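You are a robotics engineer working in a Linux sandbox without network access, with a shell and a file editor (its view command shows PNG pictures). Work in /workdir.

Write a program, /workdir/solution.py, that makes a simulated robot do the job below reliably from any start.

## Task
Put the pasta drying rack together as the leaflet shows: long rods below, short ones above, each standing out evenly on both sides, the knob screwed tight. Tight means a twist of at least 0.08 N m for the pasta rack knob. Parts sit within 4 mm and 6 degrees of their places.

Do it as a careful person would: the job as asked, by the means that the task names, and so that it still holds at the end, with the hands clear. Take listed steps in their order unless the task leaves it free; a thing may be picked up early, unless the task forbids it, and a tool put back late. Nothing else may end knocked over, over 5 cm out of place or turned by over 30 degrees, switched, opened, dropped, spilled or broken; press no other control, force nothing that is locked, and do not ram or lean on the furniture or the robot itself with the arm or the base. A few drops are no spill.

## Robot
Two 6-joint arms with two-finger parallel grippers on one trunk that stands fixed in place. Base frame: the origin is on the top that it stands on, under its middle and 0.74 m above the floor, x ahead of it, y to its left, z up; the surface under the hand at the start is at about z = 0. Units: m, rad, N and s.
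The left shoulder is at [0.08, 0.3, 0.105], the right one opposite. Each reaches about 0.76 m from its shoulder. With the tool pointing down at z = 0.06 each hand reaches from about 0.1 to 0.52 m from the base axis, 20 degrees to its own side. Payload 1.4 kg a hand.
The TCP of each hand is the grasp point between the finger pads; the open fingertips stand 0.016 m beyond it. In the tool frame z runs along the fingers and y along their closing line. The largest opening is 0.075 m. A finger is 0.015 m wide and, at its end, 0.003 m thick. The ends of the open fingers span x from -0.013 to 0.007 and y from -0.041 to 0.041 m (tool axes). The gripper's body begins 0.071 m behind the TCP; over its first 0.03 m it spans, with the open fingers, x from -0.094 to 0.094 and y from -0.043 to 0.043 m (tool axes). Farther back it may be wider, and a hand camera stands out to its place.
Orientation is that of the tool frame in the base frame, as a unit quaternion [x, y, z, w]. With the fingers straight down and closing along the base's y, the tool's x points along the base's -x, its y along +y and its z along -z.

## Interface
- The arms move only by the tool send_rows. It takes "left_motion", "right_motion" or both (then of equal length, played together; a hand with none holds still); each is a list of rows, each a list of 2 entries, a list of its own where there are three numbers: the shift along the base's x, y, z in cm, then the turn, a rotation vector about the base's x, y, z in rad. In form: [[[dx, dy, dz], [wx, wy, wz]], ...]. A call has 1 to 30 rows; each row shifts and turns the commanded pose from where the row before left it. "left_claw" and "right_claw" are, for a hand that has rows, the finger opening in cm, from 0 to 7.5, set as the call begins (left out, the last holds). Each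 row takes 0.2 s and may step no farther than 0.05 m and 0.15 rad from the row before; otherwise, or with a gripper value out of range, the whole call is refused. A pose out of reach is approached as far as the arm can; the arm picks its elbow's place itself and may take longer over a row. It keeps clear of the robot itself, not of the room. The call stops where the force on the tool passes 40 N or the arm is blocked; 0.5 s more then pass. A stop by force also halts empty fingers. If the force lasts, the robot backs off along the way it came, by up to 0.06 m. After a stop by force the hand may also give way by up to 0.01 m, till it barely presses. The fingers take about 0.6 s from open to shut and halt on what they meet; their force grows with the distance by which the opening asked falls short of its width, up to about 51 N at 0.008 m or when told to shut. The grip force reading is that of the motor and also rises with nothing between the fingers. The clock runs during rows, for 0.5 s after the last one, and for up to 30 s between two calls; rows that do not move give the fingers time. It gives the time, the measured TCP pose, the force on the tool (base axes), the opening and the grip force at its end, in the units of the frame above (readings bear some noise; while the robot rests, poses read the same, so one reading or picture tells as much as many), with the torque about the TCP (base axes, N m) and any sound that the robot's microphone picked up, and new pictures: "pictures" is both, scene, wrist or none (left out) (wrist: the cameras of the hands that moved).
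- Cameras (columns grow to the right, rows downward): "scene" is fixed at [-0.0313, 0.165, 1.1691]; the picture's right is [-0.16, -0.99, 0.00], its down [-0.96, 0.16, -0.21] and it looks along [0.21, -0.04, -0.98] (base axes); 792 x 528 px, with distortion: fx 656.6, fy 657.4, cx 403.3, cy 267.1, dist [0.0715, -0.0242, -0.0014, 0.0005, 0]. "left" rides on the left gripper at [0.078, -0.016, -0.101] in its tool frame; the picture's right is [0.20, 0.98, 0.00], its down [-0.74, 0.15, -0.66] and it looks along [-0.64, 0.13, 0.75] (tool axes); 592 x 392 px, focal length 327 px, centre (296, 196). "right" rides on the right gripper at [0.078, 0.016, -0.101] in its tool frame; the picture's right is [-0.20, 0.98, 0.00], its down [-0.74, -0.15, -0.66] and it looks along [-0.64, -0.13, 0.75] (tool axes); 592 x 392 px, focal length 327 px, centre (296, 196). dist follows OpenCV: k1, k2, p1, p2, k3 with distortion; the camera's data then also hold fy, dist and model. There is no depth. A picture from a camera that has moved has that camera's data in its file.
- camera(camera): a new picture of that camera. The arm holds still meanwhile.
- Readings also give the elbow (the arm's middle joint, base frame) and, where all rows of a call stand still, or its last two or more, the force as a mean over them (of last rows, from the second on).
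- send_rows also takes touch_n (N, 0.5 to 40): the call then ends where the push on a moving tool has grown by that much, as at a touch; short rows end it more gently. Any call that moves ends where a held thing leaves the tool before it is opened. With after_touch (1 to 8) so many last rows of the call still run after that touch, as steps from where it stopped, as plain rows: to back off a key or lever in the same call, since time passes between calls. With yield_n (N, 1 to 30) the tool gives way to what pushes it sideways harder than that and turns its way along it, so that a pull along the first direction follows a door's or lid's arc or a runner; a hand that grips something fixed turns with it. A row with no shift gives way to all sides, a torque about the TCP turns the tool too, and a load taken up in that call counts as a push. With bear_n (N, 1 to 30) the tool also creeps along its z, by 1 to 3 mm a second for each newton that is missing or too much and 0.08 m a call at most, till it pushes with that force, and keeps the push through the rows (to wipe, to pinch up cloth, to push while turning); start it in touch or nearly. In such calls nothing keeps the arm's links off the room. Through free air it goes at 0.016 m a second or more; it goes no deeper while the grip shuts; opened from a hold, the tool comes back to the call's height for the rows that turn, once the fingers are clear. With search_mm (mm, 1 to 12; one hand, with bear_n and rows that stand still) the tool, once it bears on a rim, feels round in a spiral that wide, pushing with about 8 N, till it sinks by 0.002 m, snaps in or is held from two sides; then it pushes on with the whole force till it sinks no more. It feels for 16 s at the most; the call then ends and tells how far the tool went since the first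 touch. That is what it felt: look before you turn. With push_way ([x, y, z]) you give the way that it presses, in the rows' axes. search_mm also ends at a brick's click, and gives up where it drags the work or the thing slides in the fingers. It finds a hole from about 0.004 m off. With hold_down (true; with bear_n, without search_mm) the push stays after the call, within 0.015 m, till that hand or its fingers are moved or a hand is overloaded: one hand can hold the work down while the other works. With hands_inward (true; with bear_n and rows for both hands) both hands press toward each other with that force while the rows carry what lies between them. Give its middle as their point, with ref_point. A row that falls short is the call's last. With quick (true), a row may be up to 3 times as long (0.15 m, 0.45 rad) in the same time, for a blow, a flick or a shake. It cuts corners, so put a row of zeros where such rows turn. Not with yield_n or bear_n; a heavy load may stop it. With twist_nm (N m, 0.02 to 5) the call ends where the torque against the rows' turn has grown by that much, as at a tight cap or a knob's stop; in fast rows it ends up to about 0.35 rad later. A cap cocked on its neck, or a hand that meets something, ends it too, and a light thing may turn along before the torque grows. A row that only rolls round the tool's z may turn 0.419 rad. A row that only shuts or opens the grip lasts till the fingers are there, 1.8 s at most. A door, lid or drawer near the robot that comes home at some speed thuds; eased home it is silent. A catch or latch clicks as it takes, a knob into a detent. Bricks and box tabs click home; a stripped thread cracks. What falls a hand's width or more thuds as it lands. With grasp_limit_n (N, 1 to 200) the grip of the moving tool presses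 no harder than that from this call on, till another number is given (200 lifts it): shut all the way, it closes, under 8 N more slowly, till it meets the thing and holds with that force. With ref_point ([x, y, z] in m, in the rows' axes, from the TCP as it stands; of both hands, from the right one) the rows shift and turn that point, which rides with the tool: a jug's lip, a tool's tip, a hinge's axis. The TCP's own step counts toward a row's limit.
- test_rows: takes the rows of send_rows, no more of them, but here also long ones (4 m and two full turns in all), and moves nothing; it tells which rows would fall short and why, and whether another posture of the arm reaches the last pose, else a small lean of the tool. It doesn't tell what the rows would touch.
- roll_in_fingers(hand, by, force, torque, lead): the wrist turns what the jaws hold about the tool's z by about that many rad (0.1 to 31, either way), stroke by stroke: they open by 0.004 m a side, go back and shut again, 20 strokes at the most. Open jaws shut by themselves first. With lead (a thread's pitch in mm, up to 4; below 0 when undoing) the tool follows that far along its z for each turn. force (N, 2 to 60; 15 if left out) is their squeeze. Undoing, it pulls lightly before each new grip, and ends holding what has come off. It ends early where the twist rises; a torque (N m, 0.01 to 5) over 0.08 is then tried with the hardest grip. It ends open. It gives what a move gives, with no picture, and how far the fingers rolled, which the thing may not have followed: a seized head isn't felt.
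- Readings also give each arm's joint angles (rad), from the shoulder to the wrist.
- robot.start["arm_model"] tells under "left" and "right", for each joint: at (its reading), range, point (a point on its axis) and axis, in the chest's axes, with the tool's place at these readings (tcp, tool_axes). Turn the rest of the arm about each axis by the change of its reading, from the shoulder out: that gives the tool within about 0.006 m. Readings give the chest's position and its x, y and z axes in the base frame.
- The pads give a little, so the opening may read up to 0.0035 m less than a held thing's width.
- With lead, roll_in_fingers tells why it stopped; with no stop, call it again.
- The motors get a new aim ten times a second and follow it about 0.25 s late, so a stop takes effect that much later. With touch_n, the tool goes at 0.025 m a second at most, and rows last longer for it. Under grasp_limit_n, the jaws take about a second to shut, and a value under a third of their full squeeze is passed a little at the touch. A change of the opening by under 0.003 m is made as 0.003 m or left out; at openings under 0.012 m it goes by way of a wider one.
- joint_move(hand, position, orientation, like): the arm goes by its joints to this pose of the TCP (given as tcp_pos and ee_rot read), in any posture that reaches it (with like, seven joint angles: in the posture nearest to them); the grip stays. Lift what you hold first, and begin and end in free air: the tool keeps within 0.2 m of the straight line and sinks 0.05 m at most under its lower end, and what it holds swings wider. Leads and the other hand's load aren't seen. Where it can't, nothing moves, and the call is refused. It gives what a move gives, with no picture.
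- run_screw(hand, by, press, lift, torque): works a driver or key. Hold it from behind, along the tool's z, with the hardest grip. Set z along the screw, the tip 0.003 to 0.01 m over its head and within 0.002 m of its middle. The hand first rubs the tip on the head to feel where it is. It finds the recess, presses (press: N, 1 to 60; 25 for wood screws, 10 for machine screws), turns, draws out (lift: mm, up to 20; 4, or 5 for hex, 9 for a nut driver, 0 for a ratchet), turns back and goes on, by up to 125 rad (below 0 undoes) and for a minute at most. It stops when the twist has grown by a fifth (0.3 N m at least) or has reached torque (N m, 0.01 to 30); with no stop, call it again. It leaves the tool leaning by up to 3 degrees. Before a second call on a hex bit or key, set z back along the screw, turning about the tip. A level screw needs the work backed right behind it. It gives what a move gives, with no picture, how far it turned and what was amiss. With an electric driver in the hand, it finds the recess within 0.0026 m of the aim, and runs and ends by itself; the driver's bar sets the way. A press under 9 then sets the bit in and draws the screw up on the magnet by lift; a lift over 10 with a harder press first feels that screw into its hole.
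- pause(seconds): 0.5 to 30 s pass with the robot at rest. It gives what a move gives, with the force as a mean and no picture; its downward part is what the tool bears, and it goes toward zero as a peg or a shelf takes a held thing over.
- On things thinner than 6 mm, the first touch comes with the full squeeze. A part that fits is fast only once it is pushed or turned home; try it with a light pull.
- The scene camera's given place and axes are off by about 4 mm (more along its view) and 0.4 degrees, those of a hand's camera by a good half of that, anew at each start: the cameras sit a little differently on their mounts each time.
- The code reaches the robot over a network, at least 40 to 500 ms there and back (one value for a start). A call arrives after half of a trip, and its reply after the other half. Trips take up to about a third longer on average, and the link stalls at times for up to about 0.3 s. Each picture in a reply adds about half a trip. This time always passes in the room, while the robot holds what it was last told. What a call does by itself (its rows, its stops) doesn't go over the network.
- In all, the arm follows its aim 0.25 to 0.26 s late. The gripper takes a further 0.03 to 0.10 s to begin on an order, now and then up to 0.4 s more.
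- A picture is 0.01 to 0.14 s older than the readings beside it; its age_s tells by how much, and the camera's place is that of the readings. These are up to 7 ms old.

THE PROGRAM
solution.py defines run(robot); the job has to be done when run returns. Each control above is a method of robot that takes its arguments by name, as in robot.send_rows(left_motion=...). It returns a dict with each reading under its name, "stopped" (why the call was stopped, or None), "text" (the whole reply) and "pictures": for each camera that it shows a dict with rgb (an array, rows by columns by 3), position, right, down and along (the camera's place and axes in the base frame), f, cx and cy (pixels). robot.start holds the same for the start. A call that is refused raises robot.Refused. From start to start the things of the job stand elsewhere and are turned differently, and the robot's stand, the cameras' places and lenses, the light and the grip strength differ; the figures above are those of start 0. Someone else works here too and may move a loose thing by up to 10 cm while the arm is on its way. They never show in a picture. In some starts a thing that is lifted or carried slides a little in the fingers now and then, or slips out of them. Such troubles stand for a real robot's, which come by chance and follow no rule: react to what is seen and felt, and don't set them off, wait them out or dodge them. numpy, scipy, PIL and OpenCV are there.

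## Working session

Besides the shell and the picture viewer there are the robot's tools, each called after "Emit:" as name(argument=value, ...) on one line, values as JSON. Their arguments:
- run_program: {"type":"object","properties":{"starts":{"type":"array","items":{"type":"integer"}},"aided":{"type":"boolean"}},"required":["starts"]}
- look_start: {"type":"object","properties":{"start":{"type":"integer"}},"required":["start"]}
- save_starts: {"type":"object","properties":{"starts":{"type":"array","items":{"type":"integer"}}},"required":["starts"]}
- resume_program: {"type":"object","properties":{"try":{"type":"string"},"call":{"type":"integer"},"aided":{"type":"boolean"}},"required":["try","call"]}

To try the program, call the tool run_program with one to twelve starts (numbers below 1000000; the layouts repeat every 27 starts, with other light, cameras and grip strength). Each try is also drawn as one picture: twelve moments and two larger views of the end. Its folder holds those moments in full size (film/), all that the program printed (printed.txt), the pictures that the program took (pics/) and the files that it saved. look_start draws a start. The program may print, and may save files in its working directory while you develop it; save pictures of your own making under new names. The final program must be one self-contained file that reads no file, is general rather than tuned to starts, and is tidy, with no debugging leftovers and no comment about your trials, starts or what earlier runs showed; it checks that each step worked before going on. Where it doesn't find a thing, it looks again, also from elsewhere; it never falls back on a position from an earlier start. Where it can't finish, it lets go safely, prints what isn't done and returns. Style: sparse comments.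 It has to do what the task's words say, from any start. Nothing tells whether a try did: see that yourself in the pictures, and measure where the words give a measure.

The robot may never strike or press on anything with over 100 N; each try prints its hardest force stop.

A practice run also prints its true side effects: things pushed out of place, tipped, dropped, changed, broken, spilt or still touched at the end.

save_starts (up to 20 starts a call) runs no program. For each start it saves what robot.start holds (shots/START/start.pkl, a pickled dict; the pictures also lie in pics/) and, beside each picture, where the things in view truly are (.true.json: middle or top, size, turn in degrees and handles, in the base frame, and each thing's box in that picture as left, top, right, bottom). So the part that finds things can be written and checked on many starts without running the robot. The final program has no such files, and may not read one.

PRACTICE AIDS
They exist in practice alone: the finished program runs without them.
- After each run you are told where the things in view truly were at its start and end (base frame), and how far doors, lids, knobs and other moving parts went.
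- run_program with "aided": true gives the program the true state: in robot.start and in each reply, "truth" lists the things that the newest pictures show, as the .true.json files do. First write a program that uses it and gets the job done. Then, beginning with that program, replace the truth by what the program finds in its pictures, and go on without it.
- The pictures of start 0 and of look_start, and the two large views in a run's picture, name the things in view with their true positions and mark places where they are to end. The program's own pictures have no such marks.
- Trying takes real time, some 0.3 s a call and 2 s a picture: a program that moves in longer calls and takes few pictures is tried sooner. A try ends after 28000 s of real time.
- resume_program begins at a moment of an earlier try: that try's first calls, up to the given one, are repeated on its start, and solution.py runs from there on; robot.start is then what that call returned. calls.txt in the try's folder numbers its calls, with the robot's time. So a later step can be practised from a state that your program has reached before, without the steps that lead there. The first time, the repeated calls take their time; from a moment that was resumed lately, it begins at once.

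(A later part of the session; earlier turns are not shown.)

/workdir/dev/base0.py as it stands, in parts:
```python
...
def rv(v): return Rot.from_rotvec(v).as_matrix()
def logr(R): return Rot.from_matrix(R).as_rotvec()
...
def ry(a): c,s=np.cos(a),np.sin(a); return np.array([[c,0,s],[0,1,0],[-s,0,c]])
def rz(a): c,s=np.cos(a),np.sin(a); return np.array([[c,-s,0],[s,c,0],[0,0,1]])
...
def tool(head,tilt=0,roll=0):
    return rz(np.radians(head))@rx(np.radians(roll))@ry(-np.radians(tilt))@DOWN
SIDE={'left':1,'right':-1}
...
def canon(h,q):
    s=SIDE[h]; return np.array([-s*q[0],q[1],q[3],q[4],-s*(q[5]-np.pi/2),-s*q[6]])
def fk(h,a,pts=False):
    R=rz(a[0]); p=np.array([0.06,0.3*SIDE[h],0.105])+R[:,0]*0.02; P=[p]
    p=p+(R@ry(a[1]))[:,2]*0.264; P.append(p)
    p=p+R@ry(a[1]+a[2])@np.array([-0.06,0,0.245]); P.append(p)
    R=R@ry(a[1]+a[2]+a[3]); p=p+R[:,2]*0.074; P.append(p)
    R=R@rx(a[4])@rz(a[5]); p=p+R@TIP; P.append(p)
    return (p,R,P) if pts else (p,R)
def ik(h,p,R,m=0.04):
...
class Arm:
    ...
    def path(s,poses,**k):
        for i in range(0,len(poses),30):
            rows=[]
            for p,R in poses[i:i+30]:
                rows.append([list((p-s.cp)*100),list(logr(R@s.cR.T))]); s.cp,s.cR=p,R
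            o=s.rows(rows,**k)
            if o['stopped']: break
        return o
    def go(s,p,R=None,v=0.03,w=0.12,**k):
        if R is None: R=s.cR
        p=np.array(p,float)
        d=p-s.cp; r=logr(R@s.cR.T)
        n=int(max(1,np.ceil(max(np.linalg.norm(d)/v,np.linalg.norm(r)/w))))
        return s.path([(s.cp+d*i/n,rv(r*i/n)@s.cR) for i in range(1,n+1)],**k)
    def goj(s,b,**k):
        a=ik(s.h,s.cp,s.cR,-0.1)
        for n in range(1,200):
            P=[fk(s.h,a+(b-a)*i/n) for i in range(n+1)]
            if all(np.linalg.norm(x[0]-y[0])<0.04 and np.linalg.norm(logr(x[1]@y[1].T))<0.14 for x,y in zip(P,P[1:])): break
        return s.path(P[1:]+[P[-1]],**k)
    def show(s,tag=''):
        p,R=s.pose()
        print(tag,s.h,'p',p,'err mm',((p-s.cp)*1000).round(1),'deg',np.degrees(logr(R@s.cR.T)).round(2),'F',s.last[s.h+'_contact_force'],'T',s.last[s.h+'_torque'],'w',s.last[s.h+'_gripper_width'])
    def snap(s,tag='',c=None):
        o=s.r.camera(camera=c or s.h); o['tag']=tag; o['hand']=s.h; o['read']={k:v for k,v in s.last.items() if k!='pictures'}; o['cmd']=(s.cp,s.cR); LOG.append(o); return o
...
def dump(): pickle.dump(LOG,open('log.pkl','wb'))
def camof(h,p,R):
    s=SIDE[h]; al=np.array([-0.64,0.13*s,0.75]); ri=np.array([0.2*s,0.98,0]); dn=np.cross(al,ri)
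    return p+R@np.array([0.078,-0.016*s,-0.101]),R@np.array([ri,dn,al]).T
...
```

View /workdir/dev/v.png

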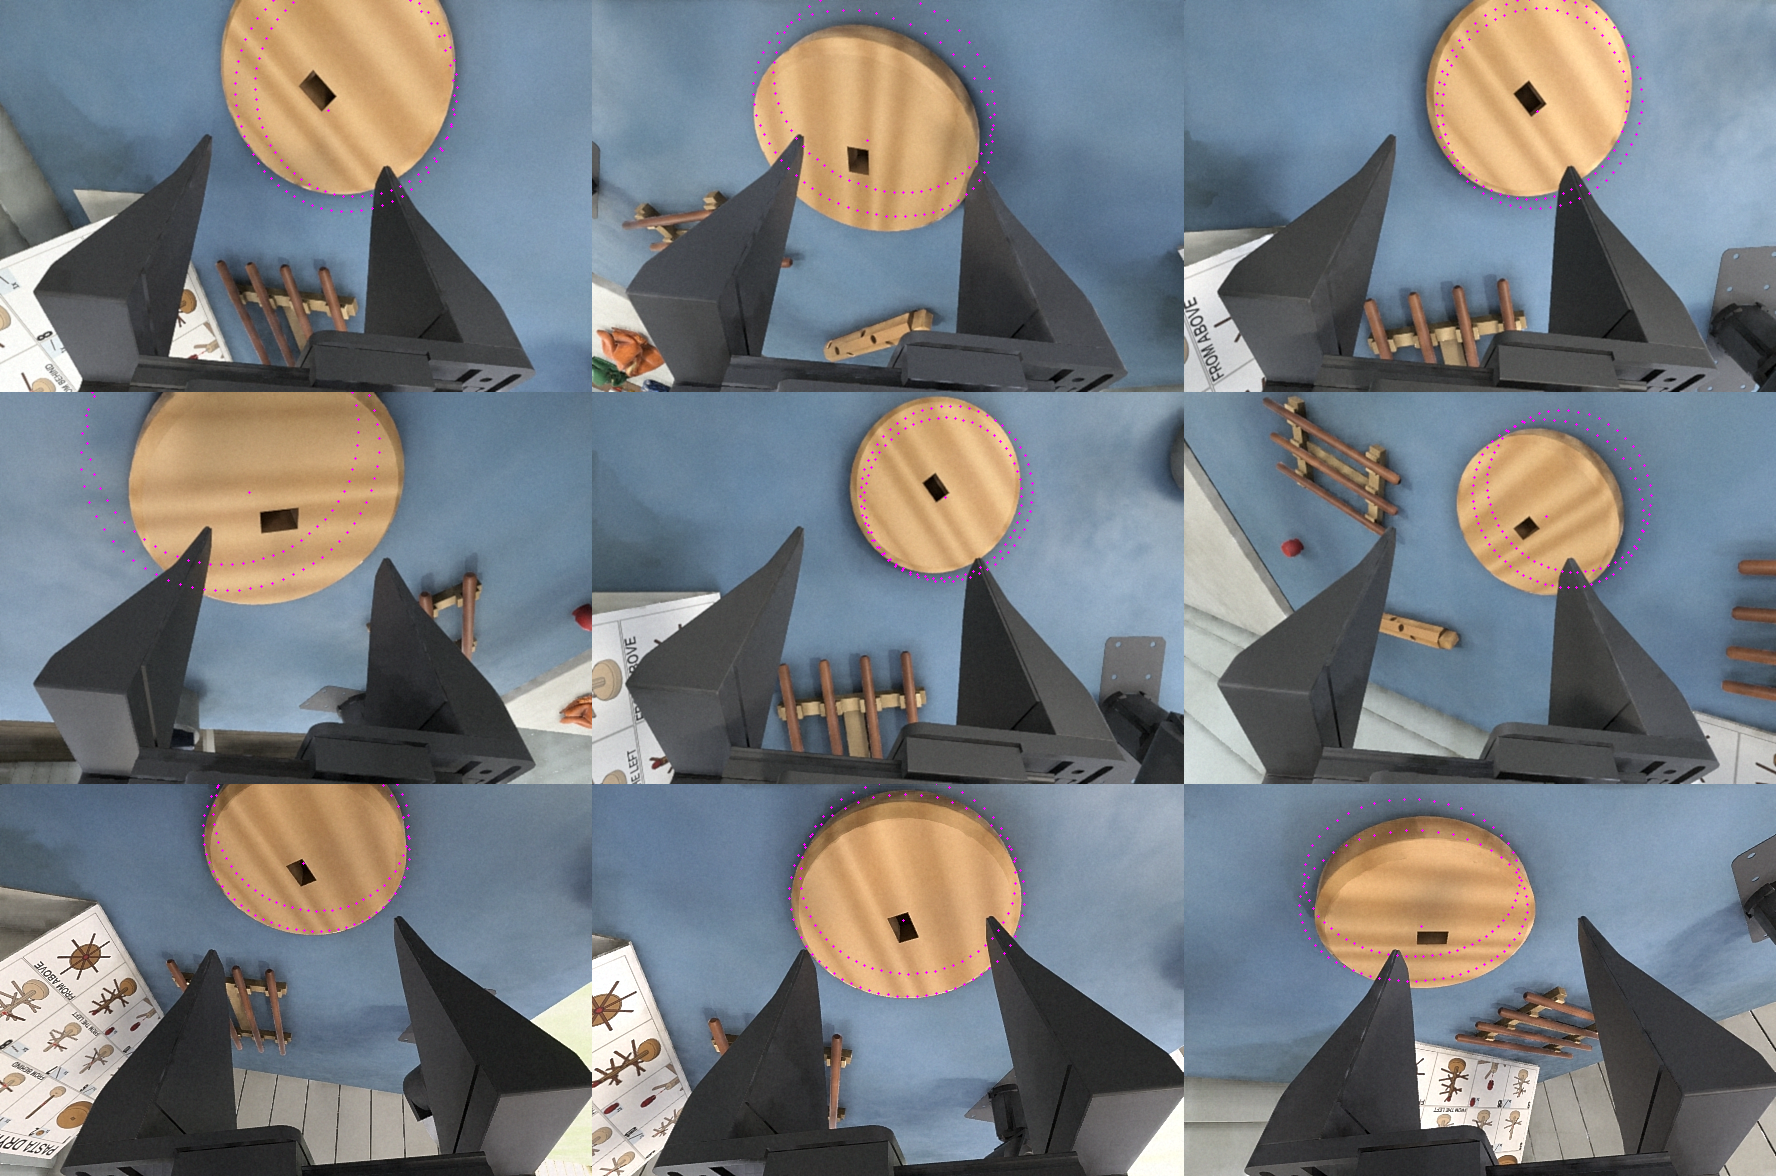

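```bash
cd /workdir; cat > dev/footfeat.py <<'E'
exec(open('dev/base0.py').read())
import sys
from scipy import ndimage as ni
def sample(im,P):
    return cv2.remap(im,P[...,0].astype(np.float32),P[...,1].astype(np.float32),cv2.INTER_LINEAR,borderMode=cv2.BORDER_REPLICATE)
def refine(ch,u,n,reach=2.5):
    t=np.arange(-reach-1,reach+1.01,0.25)
    pr=sample(ch,u[:,None]+n[:,None]*t[None,:,None])
    g=ni.gaussian_filter1d(pr,2.5,axis=1,order=1,mode='nearest')
    k=np.clip(g.argmax(1),1,len(t)-2); i=np.arange(len(u))
    a,b,c=g[i,k-1],g[i,k],g[i,k+1]
    return u+n*(t[k]+0.25*np.clip(0.5*(a-c)/(a-2*b+c-1e-9),-1,1))[:,None]
def feats(o,centre):
    c=list(o['pictures'].values())[0]; im=c['rgb'].astype(np.float32)
    s=cv2.GaussianBlur(im,(0,0),0.8)
    wood=((s[...,0]-s[...,2])>25)&(s[...,0]>70); blue=(s[...,2]-s[...,0])>10
    X=np.array([c['right'],c['down'],c['along']])@(centre-c['position']); u=X[:2]/X[2]*327+[296,196]
    lab,n=ni.label(ni.binary_fill_holes(wood)); m=lab==lab[int(u[1]),int(u[0])]
    ct=max(cv2.findContours(m.astype(np.uint8),0,1)[0],key=len)[:,0].astype(float)
    d=ni.gaussian_filter1d(ct,5,axis=0,order=1,mode='wrap'); nn=np.c_[-d[:,1],d[:,0]]; nn/=np.linalg.norm(nn,axis=1)[:,None]+1e-9
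    if np.mean(np.sum(nn*(ct-ct.mean(0)),1))<0: nn=-nn
    q=(ct+nn*7).astype(int); ok=(q[:,0]>1)&(q[:,0]<590)&(q[:,1]>1)&(q[:,1]<390)&(ct[:,1]>4)
    ok[ok]=~MASK[o['hand']][q[ok,1],q[ok,0]]&~MASK[o['hand']][ct[ok,1].astype(int),ct[ok,0].astype(int)]
    ct,nn=ct[ok][::4],nn[ok][::4]
    ct=refine(-(im[...,0]-0.6*im[...,2]),ct,nn)
    dark=ni.binary_erosion(m,iterations=8)&(s[...,0]<0.68*np.median(s[...,0][m]))
    lab,n=ni.label(dark); k=min(range(1,n+1),key=lambda k:np.linalg.norm(np.array(ni.center_of_mass(lab==k))[::-1]-u)+1000*((lab==k).sum()<80))
    h=max(cv2.findContours((lab==k).astype(np.uint8),0,1)[0],key=len)
    q=cv2.approxPolyDP(cv2.convexHull(h),3.5,True)[:,0].astype(float)
    if len(q)!=4: return None
    for it in range(2):
        L=[]
        for a,b in zip(q,np.roll(q,-1,0)):
            n=np.array([b[1]-a[1],a[0]-b[0]]); n/=np.linalg.norm(n); n*=np.sign(n@(a-q.mean(0)))
            p=refine(im[...,0]+im[...,1],a+(b-a)*np.linspace(.2,.8,12)[:,None],np.tile(n,(12,1)),1.5)
            vx,vy,x,y=cv2.fitLine(p.astype(np.float32),cv2.DIST_HUBER,0.3,.01,.01)[:,0]; L.append([vy,-vx,vx*y-vy*x])
        q=np.cross(np.roll(L,1,0),L); q=q[:,:2]/q[:,2:]
    return ct,nn,q
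for run in sys.argv[1:]:
    l=pickle.load(open(run+'/log.pkl','rb'))
    MASK={}
    for h in SIDE:
        st=np.array([o['pictures'][h]['rgb'].max(2) for o in l if h in o['pictures']]); st2=np.array([np.ptp(o['pictures'][h]['rgb'].astype(int),axis=2) for o in l if h in o['pictures']])
        MASK[h]=ni.binary_dilation(np.percentile(st2,85,axis=0)<22,iterations=4)
    out=[]
    for o in l:
        if o['tag']!='foot': continue
        t=[t for t in o['truth'] if 'foot' in t['name']][0]
        f=feats(o,np.array(t['centre'])+[0,0,0.015])
        if f is None: continue
        c=o['pictures'][o['hand']]
        out.append(dict(h=o['hand'],f=f,t=t,read=o['read'],cmd=o['cmd'],cam=(c['position'],np.array([c['right'],c['down'],c['along']]).T)))
    print(run,len(out)); pickle.dump(out,open(run+'/ff.pkl','wb'))
E
python3 dev/footfeat.py runs/005_start21 runs/005_start20
cat > dev/errfit.py <<'E'
exec(open('dev/base0.py').read())
from scipy.optimize import least_squares
import sys
def resid(d,cp,cR,g,yaw=0,dc=(0,0)):
    ct,nn,q=d['f']; c=np.array(d['t']['centre']); c=np.array([c[0]+dc[0],c[1]+dc[1],0])
    C=np.array([g[4],g[5]])
    N=np.c_[nn,-np.sum(nn*(ct-C),1)/327]@cR.T
    hN=np.hypot(N[:,0],N[:,1])
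    sup=np.max([r*hN+z*N[:,2] for r,z in ((0.085,0),(0.085,g[2]),(g[3],0.03))],0)+N@(c-cp)
    r1=sup*327/((c-cp)@cR[:,2])
    P=np.array([[1,1,0],[-1,1,0],[-1,-1,0],[1,-1,0]])*[g[0],g[1],0]@rz(np.radians(d['t']['yaw'])+yaw).T+c+[0,0,0.03]
    X=(P-cp)@cR; u=X[:,:2]/X[:,2:]*327+C
    if 'perm' not in d:
        d['perm']=np.linalg.norm((u-u.mean(0))[:,None]-(q-q.mean(0))[None],axis=2).argmin(1)
    return np.r_[r1*0.5,(u-q[d['perm']]).ravel()*2]
if __name__=='__main__':
  for run in sys.argv[1:]:
    D=pickle.load(open(run+'/ff.pkl','rb'))
    g=np.array([0.012,0.009,0.027,0.081,295.5,195.5])
    for d in D: d['x']=np.zeros(6)
    def f(x):
        return np.concatenate([np.r_[resid(d,d['cam'][0]+x[6+6*i:9+6*i],rv(x[9+6*i:12+6*i])@d['cam'][1],np.r_[x[:4],g[4:]]),x[9+6*i:12+6*i]*1] for i,d in enumerate(D[:16])])
    s=least_squares(f,np.r_[g,np.zeros(96)],x_scale='jac',max_nfev=12)
    s=least_squares(f,s.x,loss='soft_l1',f_scale=0.3,x_scale='jac',max_nfev=20); g=s.x[:6]; print(g*1000,np.median(abs(s.fun)))
    for d in D:
        f=lambda x:resid(d,d['cam'][0]+x[:3],rv(x[3:])@d['cam'][1],g)
        s=least_squares(f,np.zeros(6)); s=least_squares(f,s.x,loss='soft_l1',f_scale=0.3,x_scale='jac')
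        x=s.x; p=np.array(d['read'][d['h']+'_tcp_pos']); a=canon(d['h'],d['read'][d['h']+'_joint angles'])
        dp=d['cam'][0]+x[:3]+rv(x[3:])@(p-d['cam'][0])-p
        print(d['h'][0],a.round(2),(rz(-a[0])@dp*1000).round(1),np.degrees(rz(-a[0])@x[3:]).round(1),np.sqrt(np.mean(s.fun**2)).round(2))
E
python3 dev/errfit.py runs/005_start21
```

```text
runs/005_start21 46
runs/005_start20 47
[       11.9538         7.9426        24.5947        79.902  -27798888.7447  -9868281.1592] 0.06237731470899351
l [-0.84 -0.31  2.1   0.83 -0.09 -1.96] [119252.   62658.5   -257.3] [-38.3   1.6   1.9] 101.26
l [-0.61  0.21  1.62  1.25  0.27  0.47] [-207076.  -246502.6    -214.2] [28.7 41.7 -9.3] 48.85
l [-0.42  0.12  1.6   1.22  0.41 -1.77] [379633.6 111110.7   -280.7] [-14.3  -4.6  14.2] 40.27
l [-0.84  0.01  1.88  0.95  0.14  1.83] [-253853.2  195817.9    -216.6] [49.6  7.3 -6.4] 38.86
l [-0.27  0.06  1.51  1.34  0.54 -1.69] [267977.2  55036.    -345.7] [-8.6  0.2 14.8] 48.56
l [-0.55 -0.08  1.62  1.37  0.51 -0.18] [  751.5 -8849.   -316.4] [13.8 50.5 -6.2] 1742.87
l [-0.88 -0.27  1.79  1.21  0.   -0.22] [  266.7 -8300.9  -293.9] [-14.2  61.4  -6.4] 1723.53
l [-0.63  0.04  1.48  1.34  0.16  1.55] [-5766.7  1972.1  -304.1] [51.4 18.2 -5.3] 2239.32
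l [-0.39 -0.14  2.27  0.68  0.5  -1.83] [48222.7  7347.9  -202.1] [-9.1  1.9  4.8] 324.3
l [-0.45 -0.48  2.22  0.98  0.43  1.69] [-10238.9   7812.7   -236.4] [67.7 11.1 -6.5] 1286.47
l [-0.36  0.22  1.66  1.24  0.71 -0.54] [ 167916.4 -339990.9    -290.4] [11.7 29.9 -7.2] 46.13
l [-0.98 -0.3   1.96  1.13 -0.24 -0.56] [ 2057.7 -5000.5  -256.6] [-40.7  51.   -6.8] 2303.32
l [-0.91 -0.25  1.98  1.02  0.08  0.46] [-255295.  -283074.8    -249.8] [20.1 60.  -5.3] 39.2
l [-1.19  0.58  1.35  1.4  -0.54  1.1 ] [-2139.3  -374.9  -205. ] [ 3.1 12.4 -1.8] 4292.67
l [-0.69 -0.14  2.07  0.98  0.25  1.92] [-245422.   241161.4    -187.8] [54.6 -1.6 -8.2] 39.15
l [-0.88 -0.54  2.35  0.73 -0.12  1.71] [-341435.6  234820.9    -238.6] [38.  29.8 -6.9] 32.65
l [-0.9   0.11  1.68  1.17 -0.09  1.49] [-969.9  158.8 -236.7] [35.5 18.4 -2.9] 5307.28
l [-0.41  0.06  1.58  1.4   0.45  1.84] [-2803.4  1926.1  -272.8] [66.1 -5.2 -6.5] 3175.88
l [-0.4  -0.24  1.86  1.39  0.47  1.14] [-282046.   -40643.9    -270.3] [62.7 25.7 -9.1] 44.18
l [-0.44 -0.27  2.15  0.75  0.57  1.6 ] [-320778.   235837.7    -234.4] [76.8 14.3 -5.7] 29.19
l [-0.47 -0.27  2.13  0.79  0.44  1.58] [-108165.9   84843.5    -229.1] [ 70.3  14.6 -11.3] 100.55
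l [-0.44 -0.16  2.22  0.51  0.52 -1.36] [189632.6 -39344.9   -231.8] [-13.3  32.3   4.6] 75.71
r [ 0.92  0.11  1.47  1.24 -0.08 -0.96] [  929049.1 -1494392.7     -254.6] [-13.1   7.9   1. ] 16.05
r [ 0.94  0.4   1.27  1.35 -0.   -1.11] [ 183313.8 -277838.2    -259.4] [-32.5  31.6  -0.3] 46.47
r [ 1.04  0.03  1.77  0.98 -0.08  0.02] [-262099.2 -237761.6    -234.8] [ 13.1  59.1 -11. ] 38.6
r [ 1.12 -0.09  1.97  0.72  0.22  0.35] [-966019. -560322.     -83.] [20.8 48.4 -8.1] 15.87
r [1.19 0.39 1.41 1.04 0.39 0.73] [-980738.5 -300424.4    -198.9] [27.1 30.5 -2.2] 16.31
r [ 1.3   0.34  1.68  0.96  0.53 -1.25] [ 73858.5 -75404.1   -204.3] [-5.6 29.1 -1.9] 135.13
r [ 1.02 -0.21  2.    0.78  0.18 -0.41] [ -159415.1 -1065483.6     -246.5] [ 1.2 51.5 -4.5] 20.16
r [ 0.65  0.4   1.57  0.92 -0.42  1.49] [-931821.7  742941.9   -3921.4] [ 55.4 -18.6  -3.1] 20.72
r [ 1.17  0.    1.7   1.09  0.41 -0.05] [-17322.6 -26541.9   -269.6] [33.6 58.3 -7.5] 529.73
r [ 0.52  0.34  1.59  1.08 -0.67  1.74] [-1618129.3   805381.6      458.2] [ 78.4 -52.5   3.2] 25.84
r [1.16 0.48 1.2  1.35 0.28 0.12] [-991742.2 -929493.9    -204.5] [  6.   10.9 -13.7] 18.1
r [ 0.74  0.52  1.08  1.42 -0.4  -1.91] [1322908.9 -425354.4    -220.6] [-28.2  -2.5 -13.6] 17.61
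r [ 1.36  0.39  1.55  1.31  0.62 -1.84] [296143.2  11136.6   -245. ] [-4.1 -9.4 19. ] 45.84
r [ 0.62  0.36  1.46  1.15 -0.44 -1.66] [ 293022.8 -193299.9    -212. ] [-64.9  18.1 -10.7] 43.6
r [1.06 0.37 1.38 1.22 0.33 0.32] [-230845.6 -157898.4    -224.5] [42.  42.5 -7.4] 52.81
r [ 0.72 -0.21  2.19  0.7  -0.31 -1.86] [303458.9 -62982.6   -206.2] [-58.   19.8 -11.2] 46.11
r [ 0.61  0.52  1.31  1.31 -0.64 -0.27] [-512736.  -741801.8    -191.3] [-21.5  58.5   3.5] 15.89
r [ 0.55  0.11  1.91  0.74 -0.59  1.64] [-1288789.9   834607.6     5748.5] [-38.   38.5  -5.2] 25.14
r [ 1.35  0.42  1.44  1.13  0.6  -0.74] [  336414.8 -1295871.1     -203.2] [22.1  6.8  1.7] 27.98
r [ 0.9   0.08  1.67  1.13 -0.25 -1.34] [1045483.5 -954879.3    -213.1] [-20.5   5.1  -6.3] 17.32
r [ 0.89 -0.08  1.97  0.83 -0.23 -1.07] [ 682729.7 -909759.3    -203.1] [-27.8  22.9  -2.2] 18.81
r [1.25 0.38 1.33 1.25 0.49 1.22] [-1052622.    301411.3     -223.8] [45.7 16.6 -5.6] 16.02
r [ 1.18  0.31  1.47  1.23  0.23 -1.91] [343650.4 -26477.1   -240.8] [-26.8   0.4   6.3] 48.59
r [1.04 0.38 1.22 1.4  0.12 1.24] [-192473.1   58879.5    -258.1] [48.1 10.4 -1.3] 62.33
```

```bash
cd /workdir; cat > dev/errfit2.py <<'E'
import sys; sys.path.insert(0,'dev')
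from errfit import *
g=np.array([0.012,0.008,0.025,0.080,295.5,195.5])
def axes(h,a):
    p,R,P=fk(h,a,True); y=rz(a[0])[:,1]
    ax=[np.array([0,0,1.]),y,y,y,(rz(a[0])@ry(a[1:4].sum()))[:,0],R[:,2]]
    return ax,[np.array([0.06,0.3*SIDE[h],0.1]),P[0],P[1],P[2],P[3],P[3]],p,R,P
def grav(h,a):
    ax,O,p,R,P=axes(h,a)
    ms=[(1,1.4,(P[0]+P[1])/2),(2,1.0,(P[1]+P[2])/2),(3,0.45,(P[2]+P[3])/2),(4,0.4,P[3]+R[:,2]*0.01),(5,0.6,P[3]+R@[0.01,0,0.08])]
    return np.array([sum(m*9.81*np.cross(c-O[j],[0,0,-1])@ax[j] for k,m,c in ms if k>=j) for j in range(6)])
if __name__=='__main__':
 for run in sys.argv[1:]:
  DD=pickle.load(open(run+'/ff.pkl','rb'))
  for h in SIDE:
    D=[d for d in DD if d['h']==h]
    for d in D:
        p=np.array(d['read'][h+'_tcp_pos']); R=Rot.from_quat(d['read'][h+'_ee_rot']).as_matrix()
        d['m']=(R.T@(d['cam'][0]-p),R.T@d['cam'][1])
    mp=np.mean([d['m'][0] for d in D],0); mR=Rot.from_matrix([d['m'][1] for d in D]).mean().as_matrix()
    print(h,mp*1000,np.std([d['m'][0] for d in D],0)*1000,logr(mR)*1000)
    for d in D:
        R=Rot.from_matrix(d['cam'][1]).as_matrix()@mR.T; d['a']=ik(h,d['cam'][0]-R@mp,R,-1); d['tau']=grav(h,d['a']); d['lag']=ik(h,*d['cmd'],-1)-d['a']
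    for name,use in (('off',[0]),('off+grav',[0,1]),('off+grav+sign',[0,1,2]),('off+grav+scale',[0,1,3]),('off+grav+lag',[0,1,4]),('all',[0,1,2,3,4])):
        def f(x,sep=False):
            out=[]
            for d in D:
                B=np.array([np.ones(6),d['tau'],np.tanh(d['tau']/0.05),d['a'],d['lag']*100])[use]
                p,R=fk(h,d['a']+np.sum(B*x[9:].reshape(-1,6),0))
                out.append(resid(d,p+R@(mp+x[:3]),R@rv(x[3:6])@mR,g,x[6],x[7:9]))
            if sep: return out
            return np.r_[np.concatenate(out),x[:3]/0.0025*1,x[3:6]/0.004*1,x[6]/0.005,x[7:9]/0.0003,x[9:]/0.05]
        s=least_squares(f,np.zeros(9+6*len(use)),x_scale='jac')
        print(name,np.sqrt(np.mean(s.fun**2)).round(3),'mount',(s.x[:3]*1000).round(1),np.degrees(s.x[3:6]).round(2)); print(np.degrees(s.x[9:].reshape(-1,6)).round(2))
E
python3 dev/errfit2.py runs/005_start21 runs/005_start20
```

```text
left [  78.2053  -16.1178 -100.8802] [0.3272 0.325  0.189 ] [-599.5405 -488.2301 1303.4079]
off 1.011 mount [ 4.3 -2.1 -3.3] [-0.02 -0.08  0.03]
[[ 1.78  0.83  0.5   3.3  -0.43  0.91]]
off+grav 0.732 mount [ 5.  -3.2  1.3] [-0.31 -0.2   0.05]
[[ 1.62  1.73 -0.14  3.17 -0.59  0.8 ]
 [ 0.   -0.11 -0.1   0.93 -0.52 -0.67]]
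off+grav+sign 0.643 mount [ 5.1 -2.8  1.8] [-0.25 -0.21  0.04]
[[ 1.75  0.59 -0.48  2.87 -0.43  0.8 ]
 [-0.   -0.09  0.14  0.28 -0.35 -0.19]
 [ 0.    0.59 -0.48  0.31  0.03 -0.46]]
off+grav+scale 0.644 mount [ 4.6 -3.1  0.4] [-0.29 -0.16  0.05]
[[ 1.46  0.96 -1.33  0.99 -0.44  0.69]
 [ 0.   -0.03  0.04  1.3  -2.43 -1.53]
 [-0.32  0.23  0.62  1.3  -1.04 -0.02]]
off+grav+lag 0.668 mount [ 5.  -2.4  1.4] [-0.13 -0.13  0.04]
[[ 1.63  1.52 -1.32  3.31 -0.52  0.97]
 [-0.   -0.05  0.09  0.77 -0.19 -2.21]
 [-0.04 -0.11  0.02 -0.01  0.06 -0.08]]
all 0.501 mount [ 4.6 -2.3  0.2] [-0.08 -0.16  0.04]
[[ 1.04  0.82 -1.07  1.87 -0.28  0.81]
 [ 0.   -0.09  0.29  0.32 -2.18 -0.25]
 [ 0.    0.82 -1.07  0.29  0.06 -0.51]
 [-0.95  0.16  0.14  0.6  -1.34  0.04]
 [-0.09 -0.02  0.04 -0.03  0.05 -0.1 ]]
right [  78.6427   15.9963 -100.7202] [0.6932 0.7151 0.3945] [-515.3909 -632.4401 1690.0372]
off 2.247 mount [ 3.3 -1.9  0.6] [ 0.21 -0.56  0.05]
[[-0.7  -0.03  0.7   0.56 -0.78  1.  ]]
off+grav 2.218 mount [ 3.2 -1.5  3.2] [ 0.32 -0.51  0.04]
[[-0.72 -0.09  1.77  0.47 -0.81  1.17]
 [-0.    0.   -0.3   1.15  0.48  1.55]]
off+grav+sign 2.209 mount [ 3.  -1.4  3.4] [ 0.35 -0.54  0.04]
[[-0.74  0.01  0.99  0.46 -0.82  1.15]
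 [-0.   -0.   -0.37  1.3  -0.36  1.22]
 [ 0.    0.01  0.99 -0.01  0.17 -0.12]]
off+grav+scale 2.199 mount [ 3. -2.  3.] [ 0.22 -0.41  0.05]
[[-0.99 -0.76 -0.77 -0.69 -0.86  0.97]
 [ 0.    0.04 -0.09  1.24 -0.64  4.34]
 [ 0.26  0.91  0.97  1.09 -0.43  0.05]]
off+grav+lag 2.181 mount [ 3.8 -1.6  1.5] [ 0.24 -0.66  0.04]
[[-0.72  0.61  1.12  0.53 -0.81  1.17]
 [ 0.   -0.03 -0.23  0.85  0.21  4.98]
 [-0.28 -0.04 -0.05 -0.   -0.08  0.39]]
all 2.142 mount [ 3.6 -2.3  0.1] [ 0.13 -0.6   0.05]
[[-1.03  0.33 -1.11 -2.12 -0.89  0.72]
 [-0.   -0.18  0.23  0.83 -2.22  0.62]
 [ 0.    0.33 -1.11  0.07  0.2   0.27]
 [ 0.3   2.52  1.15  1.81 -0.37 -0.19]
 [-0.33 -0.03 -0.05 -0.02 -0.09  0.47]]
left [  78.076   -16.2193 -100.7899] [0.3404 0.3802 0.2156] [-599.9769 -488.1862 1304.0745]
off 0.864 mount [ 0.4  0.1 -2.6] [ 0.04 -0.27 -0.01]
[[ 1.32  0.53  0.33  2.35 -0.53 -1.82]]
off+grav 0.645 mount [ 0.9 -0.7  2.1] [-0.14 -0.33 -0.  ]
[[ 1.28  0.58  1.21  2.09 -0.57 -1.89]
 [ 0.   -0.06 -0.29  1.19  0.44 -5.23]]
off+grav+sign 0.577 mount [ 0.9 -0.5  2.5] [-0.12 -0.33 -0.01]
[[ 1.35  0.13  0.06  1.98 -0.48 -1.9 ]
 [ 0.   -0.04 -0.04  0.61  0.13 -0.7 ]
 [-0.    0.13  0.06  0.2   0.11 -0.6 ]]
off+grav+scale 0.595 mount [ 0.8 -0.7  0.4] [-0.14 -0.34 -0.  ]
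[[ 1.04 -0.77  1.15  0.09 -0.47 -1.95]
 [-0.    0.18 -0.25  1.48 -0.09 -3.19]
 [-0.41 -1.51  0.27  1.01 -0.17 -0.  ]]
off+grav+lag 0.5 mount [ 0.6 -0.2  2.8] [-0.06 -0.23 -0.01]
[[ 1.27  0.67 -0.33  2.22 -0.46 -1.98]
 [-0.   -0.04 -0.06  1.12  0.83 -3.18]
 [-0.29 -0.08 -0.01 -0.01 -0.03 -0.21]]
all 0.387 mount [ 0.5 -0.   2.2] [-0.05 -0.23 -0.01]
[[ 1.07  0.27 -0.99  1.45 -0.36 -1.94]
 [-0.   -0.03  0.29  0.48  0.65 -0.07]
 [ 0.    0.27 -0.99  0.2   0.13  0.02]
 [-0.4  -0.01  0.1   0.38  0.04  0.12]
 [-0.25 -0.05 -0.02 -0.06 -0.02 -0.01]]
right [  78.4698   16.6097 -100.8323] [0.6951 0.8694 0.255 ] [-514.6655 -632.6579 1689.7965]
off 0.669 mount [ 2.   2.8 -2.7] [ 0.16 -0.42 -0.05]
[[ 1.07 -0.2   0.3  -1.87  0.91 -0.4 ]]
off+grav 0.613 mount [ 1.4  2.9 -0.6] [ 0.16 -0.22 -0.05]
[[ 1.09 -1.63  1.37 -2.02  0.94 -0.35]
 [-0.    0.08 -0.1   0.68  1.42  0.61]]
off+grav+sign 0.6 mount [ 1.3  2.9 -0.4] [ 0.17 -0.24 -0.05]
[[ 1.08 -0.8   0.73 -2.02  0.94 -0.38]
 [-0.    0.08 -0.13  0.77  0.88  0.39]
 [-0.   -0.8   0.73  0.    0.12 -0.11]]
off+grav+scale 0.586 mount [1.3 2.6 0.5] [ 0.08 -0.1  -0.05]
[[ 0.56 -2.62  1.28 -1.91  0.93 -0.34]
 [-0.    0.16 -0.15  0.61  2.46  3.54]
 [ 0.56 -0.02  0.34  0.07  0.59  0.1 ]]
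off+grav+lag 0.458 mount [ 2.1  2.6 -3.2] [ 0.04 -0.35 -0.04]
[[ 1.05 -0.69  0.7  -1.88  0.91 -0.27]
 [-0.    0.04 -0.06  0.28  0.9   2.65]
 [-0.32 -0.03 -0.01 -0.01 -0.06 -0.09]]
all 0.391 mount [ 2.   2.3 -3.4] [-0.01 -0.37 -0.04]
[[ 0.6  -0.36 -0.29 -3.25  0.9  -0.42]
 [-0.   -0.08  0.25  0.41 -0.59  0.16]
 [ 0.   -0.36 -0.29  0.    0.14  0.45]
 [ 0.47  1.65  0.33  0.8  -0.06  0.03]
 [-0.35 -0.03 -0.   -0.   -0.06 -0.13]]
```

```bash
cd /workdir; python3 - <<'E'
import cv2,pickle,numpy as np
l=pickle.load(open('runs/005_start21/log.pkl','rb')); l2=pickle.load(open('runs/004_start22/log.pkl','rb'))
def g(o): return list(o['pictures'].values())[0]['rgb'][:,:,::-1]
def crop(im,x,y,r=45):
    im=cv2.copyMakeBorder(im,r,r,r,r,0); return cv2.resize(im[y:y+2*r,x:x+2*r],(400,400),interpolation=cv2.INTER_CUBIC)
S=lambda s:pickle.load(open(f'shots/{s}/start.pkl','rb'))['pictures']['right']['rgb'][:,:,::-1]
c=[crop(g(l[57]),178,45),crop(g(l[61]),322,95,55),crop(g(l[61]),390,235,35),crop(g(l[4]),450,205),
crop(g(l2[-2]),345,30),crop(g(l2[-2]),385,270,30),crop(g(l2[6]),30,195),crop(g(l[53]),258,105)]
top=np.vstack([np.hstack(c[:4]),np.hstack(c[4:])])
b=np.hstack([cv2.resize(S(s)[:260],(800,351),interpolation=cv2.INTER_CUBIC) for s in (10,13)])
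cv2.imwrite('dev/v.png',np.vstack([top,b]))
E
```

```text
(no output)
```

View /workdir/dev/v.png

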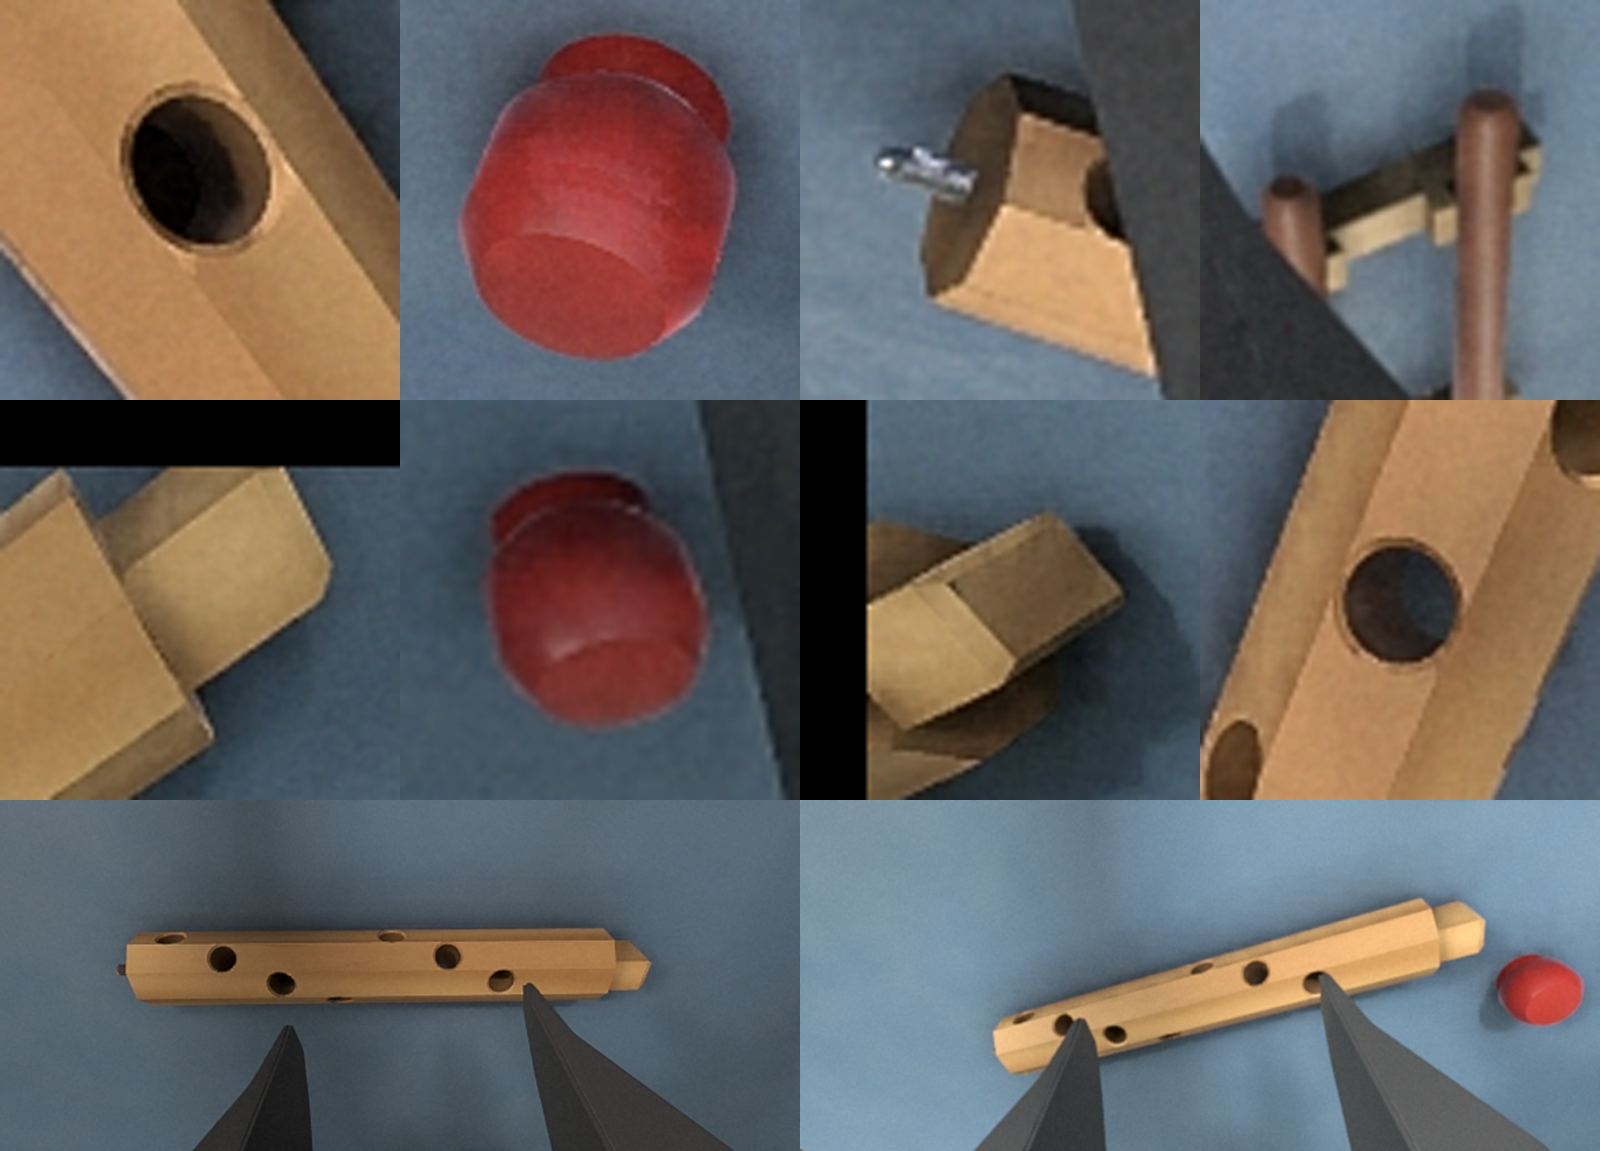

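```bash
cd /workdir; cat dev/base0.py > solution.py; cat >> solution.py <<'E'
def run(robot):
    L=Arm(robot,'left'); R=Arm(robot,'right')
    park=np.array([0,-0.5,1.7,1.3,0,0])
    for A in (L,R): A.go(A.cp+[-0.08,0,0.03]); A.goj(park)
    for A,p,hd in ((L,[0.3,0.04,0.075],-50),(R,[0.3,0.03,0.075],50)):
        A.goj(ik(A.h,np.array(p),tool(hd,-15)))
        for w in (7.5,5,3.4,1.2,0,7.5):
            A.path([(A.cp,A.cR)]*5,claw=w); A.show(); A.snap(f'w{w}')
        A.goj(park)
    L.goj(ik('left',np.array([0.33,0.13,0.2]),tool(-90,55)))
    for hd in (0,90,-80):
        R.goj(ik('right',np.array([0.33,-0.2,0.12]),tool(hd,0))); L.snap(f'hd{hd}')['other']=R.last
    dump()
E
```

```text
(no output)
```

Emit:
run_program(starts=[21], aided=true)

```text
start 21: the program crashed; ended at 7 s after 4 calls; force stops 0; side effects: none; picture: runs/006_start21/film.png
truly, at the start (base frame, m): pasta rack foot middle [0.299, 0.037, 0.015], turned 127.0 degrees; pasta rack post middle [0.516, -0.254, 0.017], turned -129.0 degrees; long drying rod middle [0.312, 0.36, 0.018], turned -84.0 degrees; long drying rod middle [0.358, 0.365, 0.018], turned -84.0 degrees; long drying rod middle [0.404, 0.37, 0.018], turned -84.0 degrees; long drying rod middle [0.45, 0.375, 0.018], turned -84.0 degrees; short drying rod middle [0.199, -0.221, 0.018], turned -120.0 degrees; short drying rod middle [0.239, -0.244, 0.018], turned -120.0 degrees; short drying rod middle [0.279, -0.267, 0.018], turned -120.0 degrees; pasta rack knob middle [0.377, -0.464, 0.016], turned 132.0 degrees; long rod rest middle [0.381, 0.368, 0.009], turned -84.0 degrees; short rod rest middle [0.239, -0.244, 0.009], turned -120.0 degrees; pasta rack leaflet middle [0.632, 0.355, 0.133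], turned -90.0 degrees
truly, at the end (base frame, m): pasta rack foot middle [0.299, 0.037, 0.015], turned 127.0 degrees; pasta rack post middle [0.516, -0.254, 0.017], turned -129.0 degrees; long drying rod middle [0.312, 0.36, 0.018], turned -84.0 degrees; long drying rod middle [0.358, 0.365, 0.018], turned -84.0 degrees; long drying rod middle [0.404, 0.37, 0.018], turned -84.0 degrees; long drying rod middle [0.45, 0.375, 0.018], turned -84.0 degrees; short drying rod middle [0.199, -0.221, 0.018], turned -120.0 degrees; short drying rod middle [0.239, -0.244, 0.018], turned -120.0 degrees; short drying rod middle [0.279, -0.267, 0.018], turned -120.0 degrees; pasta rack knob middle [0.377, -0.464, 0.016], turned 132.0 degrees; short rod rest middle [0.239, -0.244, 0.009], turned -120.0 degrees; long rod rest middle [0.381, 0.368, 0.009], turned -84.0 degrees; pasta rack leaflet middle [0.632, 0.355, 0.133], turned -90.0 degrees
Traceback (most recent call last):
  File "solution.py", line 97, in run
    A.goj(ik(A.h,np.array(p),tool(hd,-15)))
    ~~~~~^^^^^^^^^^^^^^^^^^^^^^^^^^^^^^^^^^
  File "solution.py", line 64, in goj
    P=[fk(s.h,a+(b-a)*i/n) for i in range(n+1)]
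                 ~^~
TypeError: unsupported operand type(s) for -: 'NoneType' and 'float'
```

```bash
cd /workdir; python3 - <<'E'
exec(open('dev/base0.py').read())
l=pickle.load(open('runs/006_start21/log.pkl','rb'))
ims=[]
off={'left':np.radians([1.78,0.83,0.5,3.3,-0.43,0.91]),'right':np.radians([-0.7,-0.03,0.7,0.56,-0.78,1.])}
for i in (0,3,4,6,9,10,12,13,14):
    o=l[i]; im=o['pictures'][o['hand']]['rgb'][:,:,::-1].copy()
    im=(255*(im/255.)**0.7).astype(np.uint8)
    if 'other' in o:
        p,R=fk('left',canon('left',o['read']['left_joint angles'])+off['left']); c,Rc=camof('left',p+R@[0.0043,-0.002,-0.003],R)
        p,R=fk('right',canon('right',o['other']['right_joint angles'])+off['right'])
        for z in np.arange(-0.3,0.01,0.05):
            for x in np.arange(-0.1,0.11,0.05):
                X=Rc.T@(p+R@([x,0,z] if i==12 else [0,x,z])-c); u=X[:2]/X[2]*327+[296,196]; cv2.circle(im,(int(u[0]),int(u[1])),1,(0,0,255),-1)
        im=im[::-1,::-1]
    ims.append(im)
cv2.imwrite('dev/v.png',np.vstack([np.hstack(ims[i:i+3]) for i in range(0,9,3)]))
E
```

```text
Traceback (most recent call last):
  File "<stdin>", line 2, in <module>
FileNotFoundError: [Errno 2] No such file or directory: 'runs/006_start21/log.pkl'
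```

View /workdir/dev/v.png

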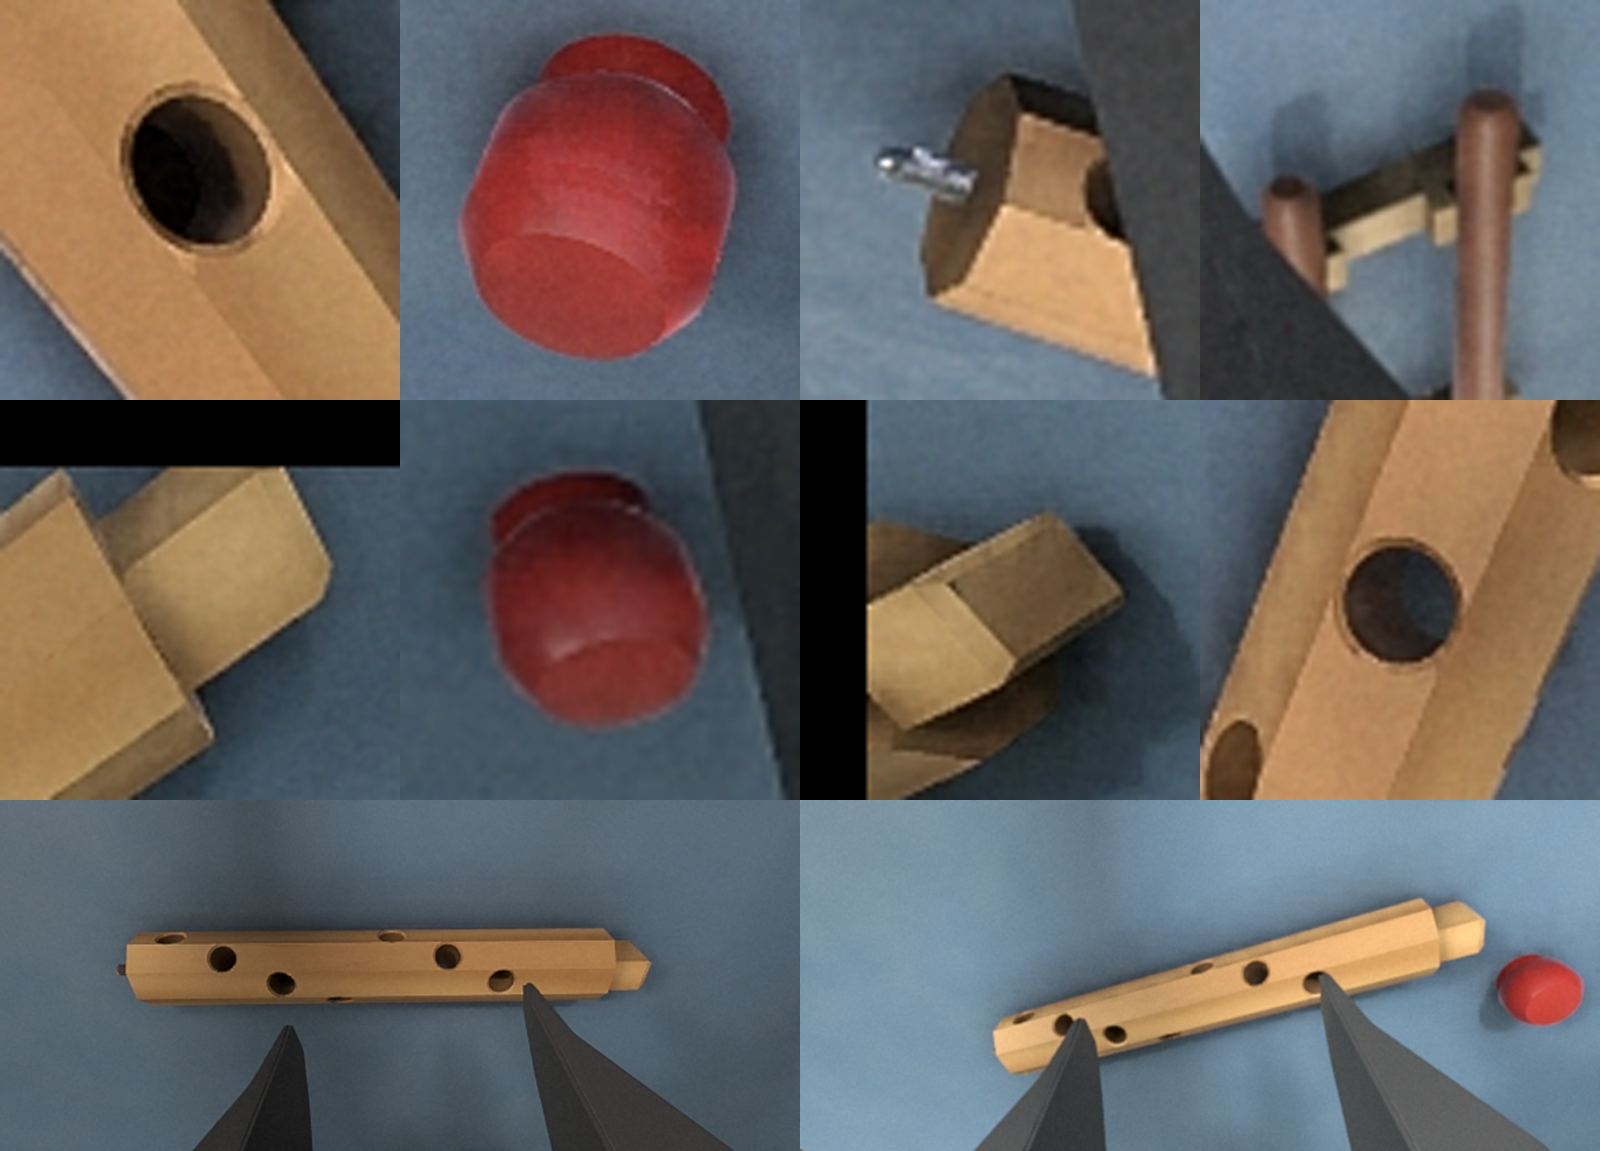

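```bash
cd /workdir; sed -i 's/tool(hd,-15)/tool(hd,0)/' solution.py; python3 - <<'E'
exec(open('dev/base0.py').read())
print(ik('left',np.array([0.3,0.04,0.075]),tool(-50,0)),ik('right',np.array([0.3,0.03,0.075]),tool(50,0)),ik('left',np.array([0.33,0.13,0.2]),tool(-90,55)),[ik('right',np.array([0.33,-0.2,0.12]),tool(hd,0)) for hd in (0,90,-80)])
E
cat > dev/t1.py <<'E'
exec(open('dev/base0.py').read())
l=pickle.load(open('runs/007_start21/log.pkl','rb'))
ims=[]
off={'left':np.radians([1.78,0.83,0.5,3.3,-0.43,0.91]),'right':np.radians([-0.7,-0.03,0.7,0.56,-0.78,1.])}
for i in (0,3,4,6,9,10,12,13,14):
    o=l[i]; im=o['pictures'][o['hand']]['rgb'][:,:,::-1].copy()
    im=(255*(im/255.)**0.7).astype(np.uint8)
    if 'other' in o:
        p,R=fk('left',canon('left',o['read']['left_joint angles'])+off['left']); c,Rc=camof('left',p+R@[0.0043,-0.002,-0.003],R)
        p,R=fk('right',canon('right',o['other']['right_joint angles'])+off['right'])
        for z in np.arange(-0.3,0.01,0.05):
            for x in np.arange(-0.1,0.11,0.05):
                X=Rc.T@(p+R@([x,0,z] if i==12 else [0,x,z])-c); u=X[:2]/X[2]*327+[296,196]; cv2.circle(im,(int(u[0]),int(u[1])),1,(0,0,255),-1)
        im=im[::-1,::-1]
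    ims.append(im)
cv2.imwrite('dev/v.png',np.vstack([np.hstack(ims[i:i+3]) for i in range(0,9,3)]))
E
```

```text
[-0.8306  0.4996  1.3965  1.2455 -0.      0.0421] [ 0.9353  0.7519  0.9898  1.3999 -0.      0.0626] [-0.2152 -0.0576  1.7348  1.1684  0.9277  1.2067] [array([ 0.3083,  0.2188,  1.6017,  1.3211, -0.    ,  0.3083]), array([ 0.49  ,  0.1286,  1.7083,  1.3048, -0.    , -1.0808]), array([ 0.2013,  0.0427,  1.8018,  1.2971, -0.    ,  1.5976])]
```

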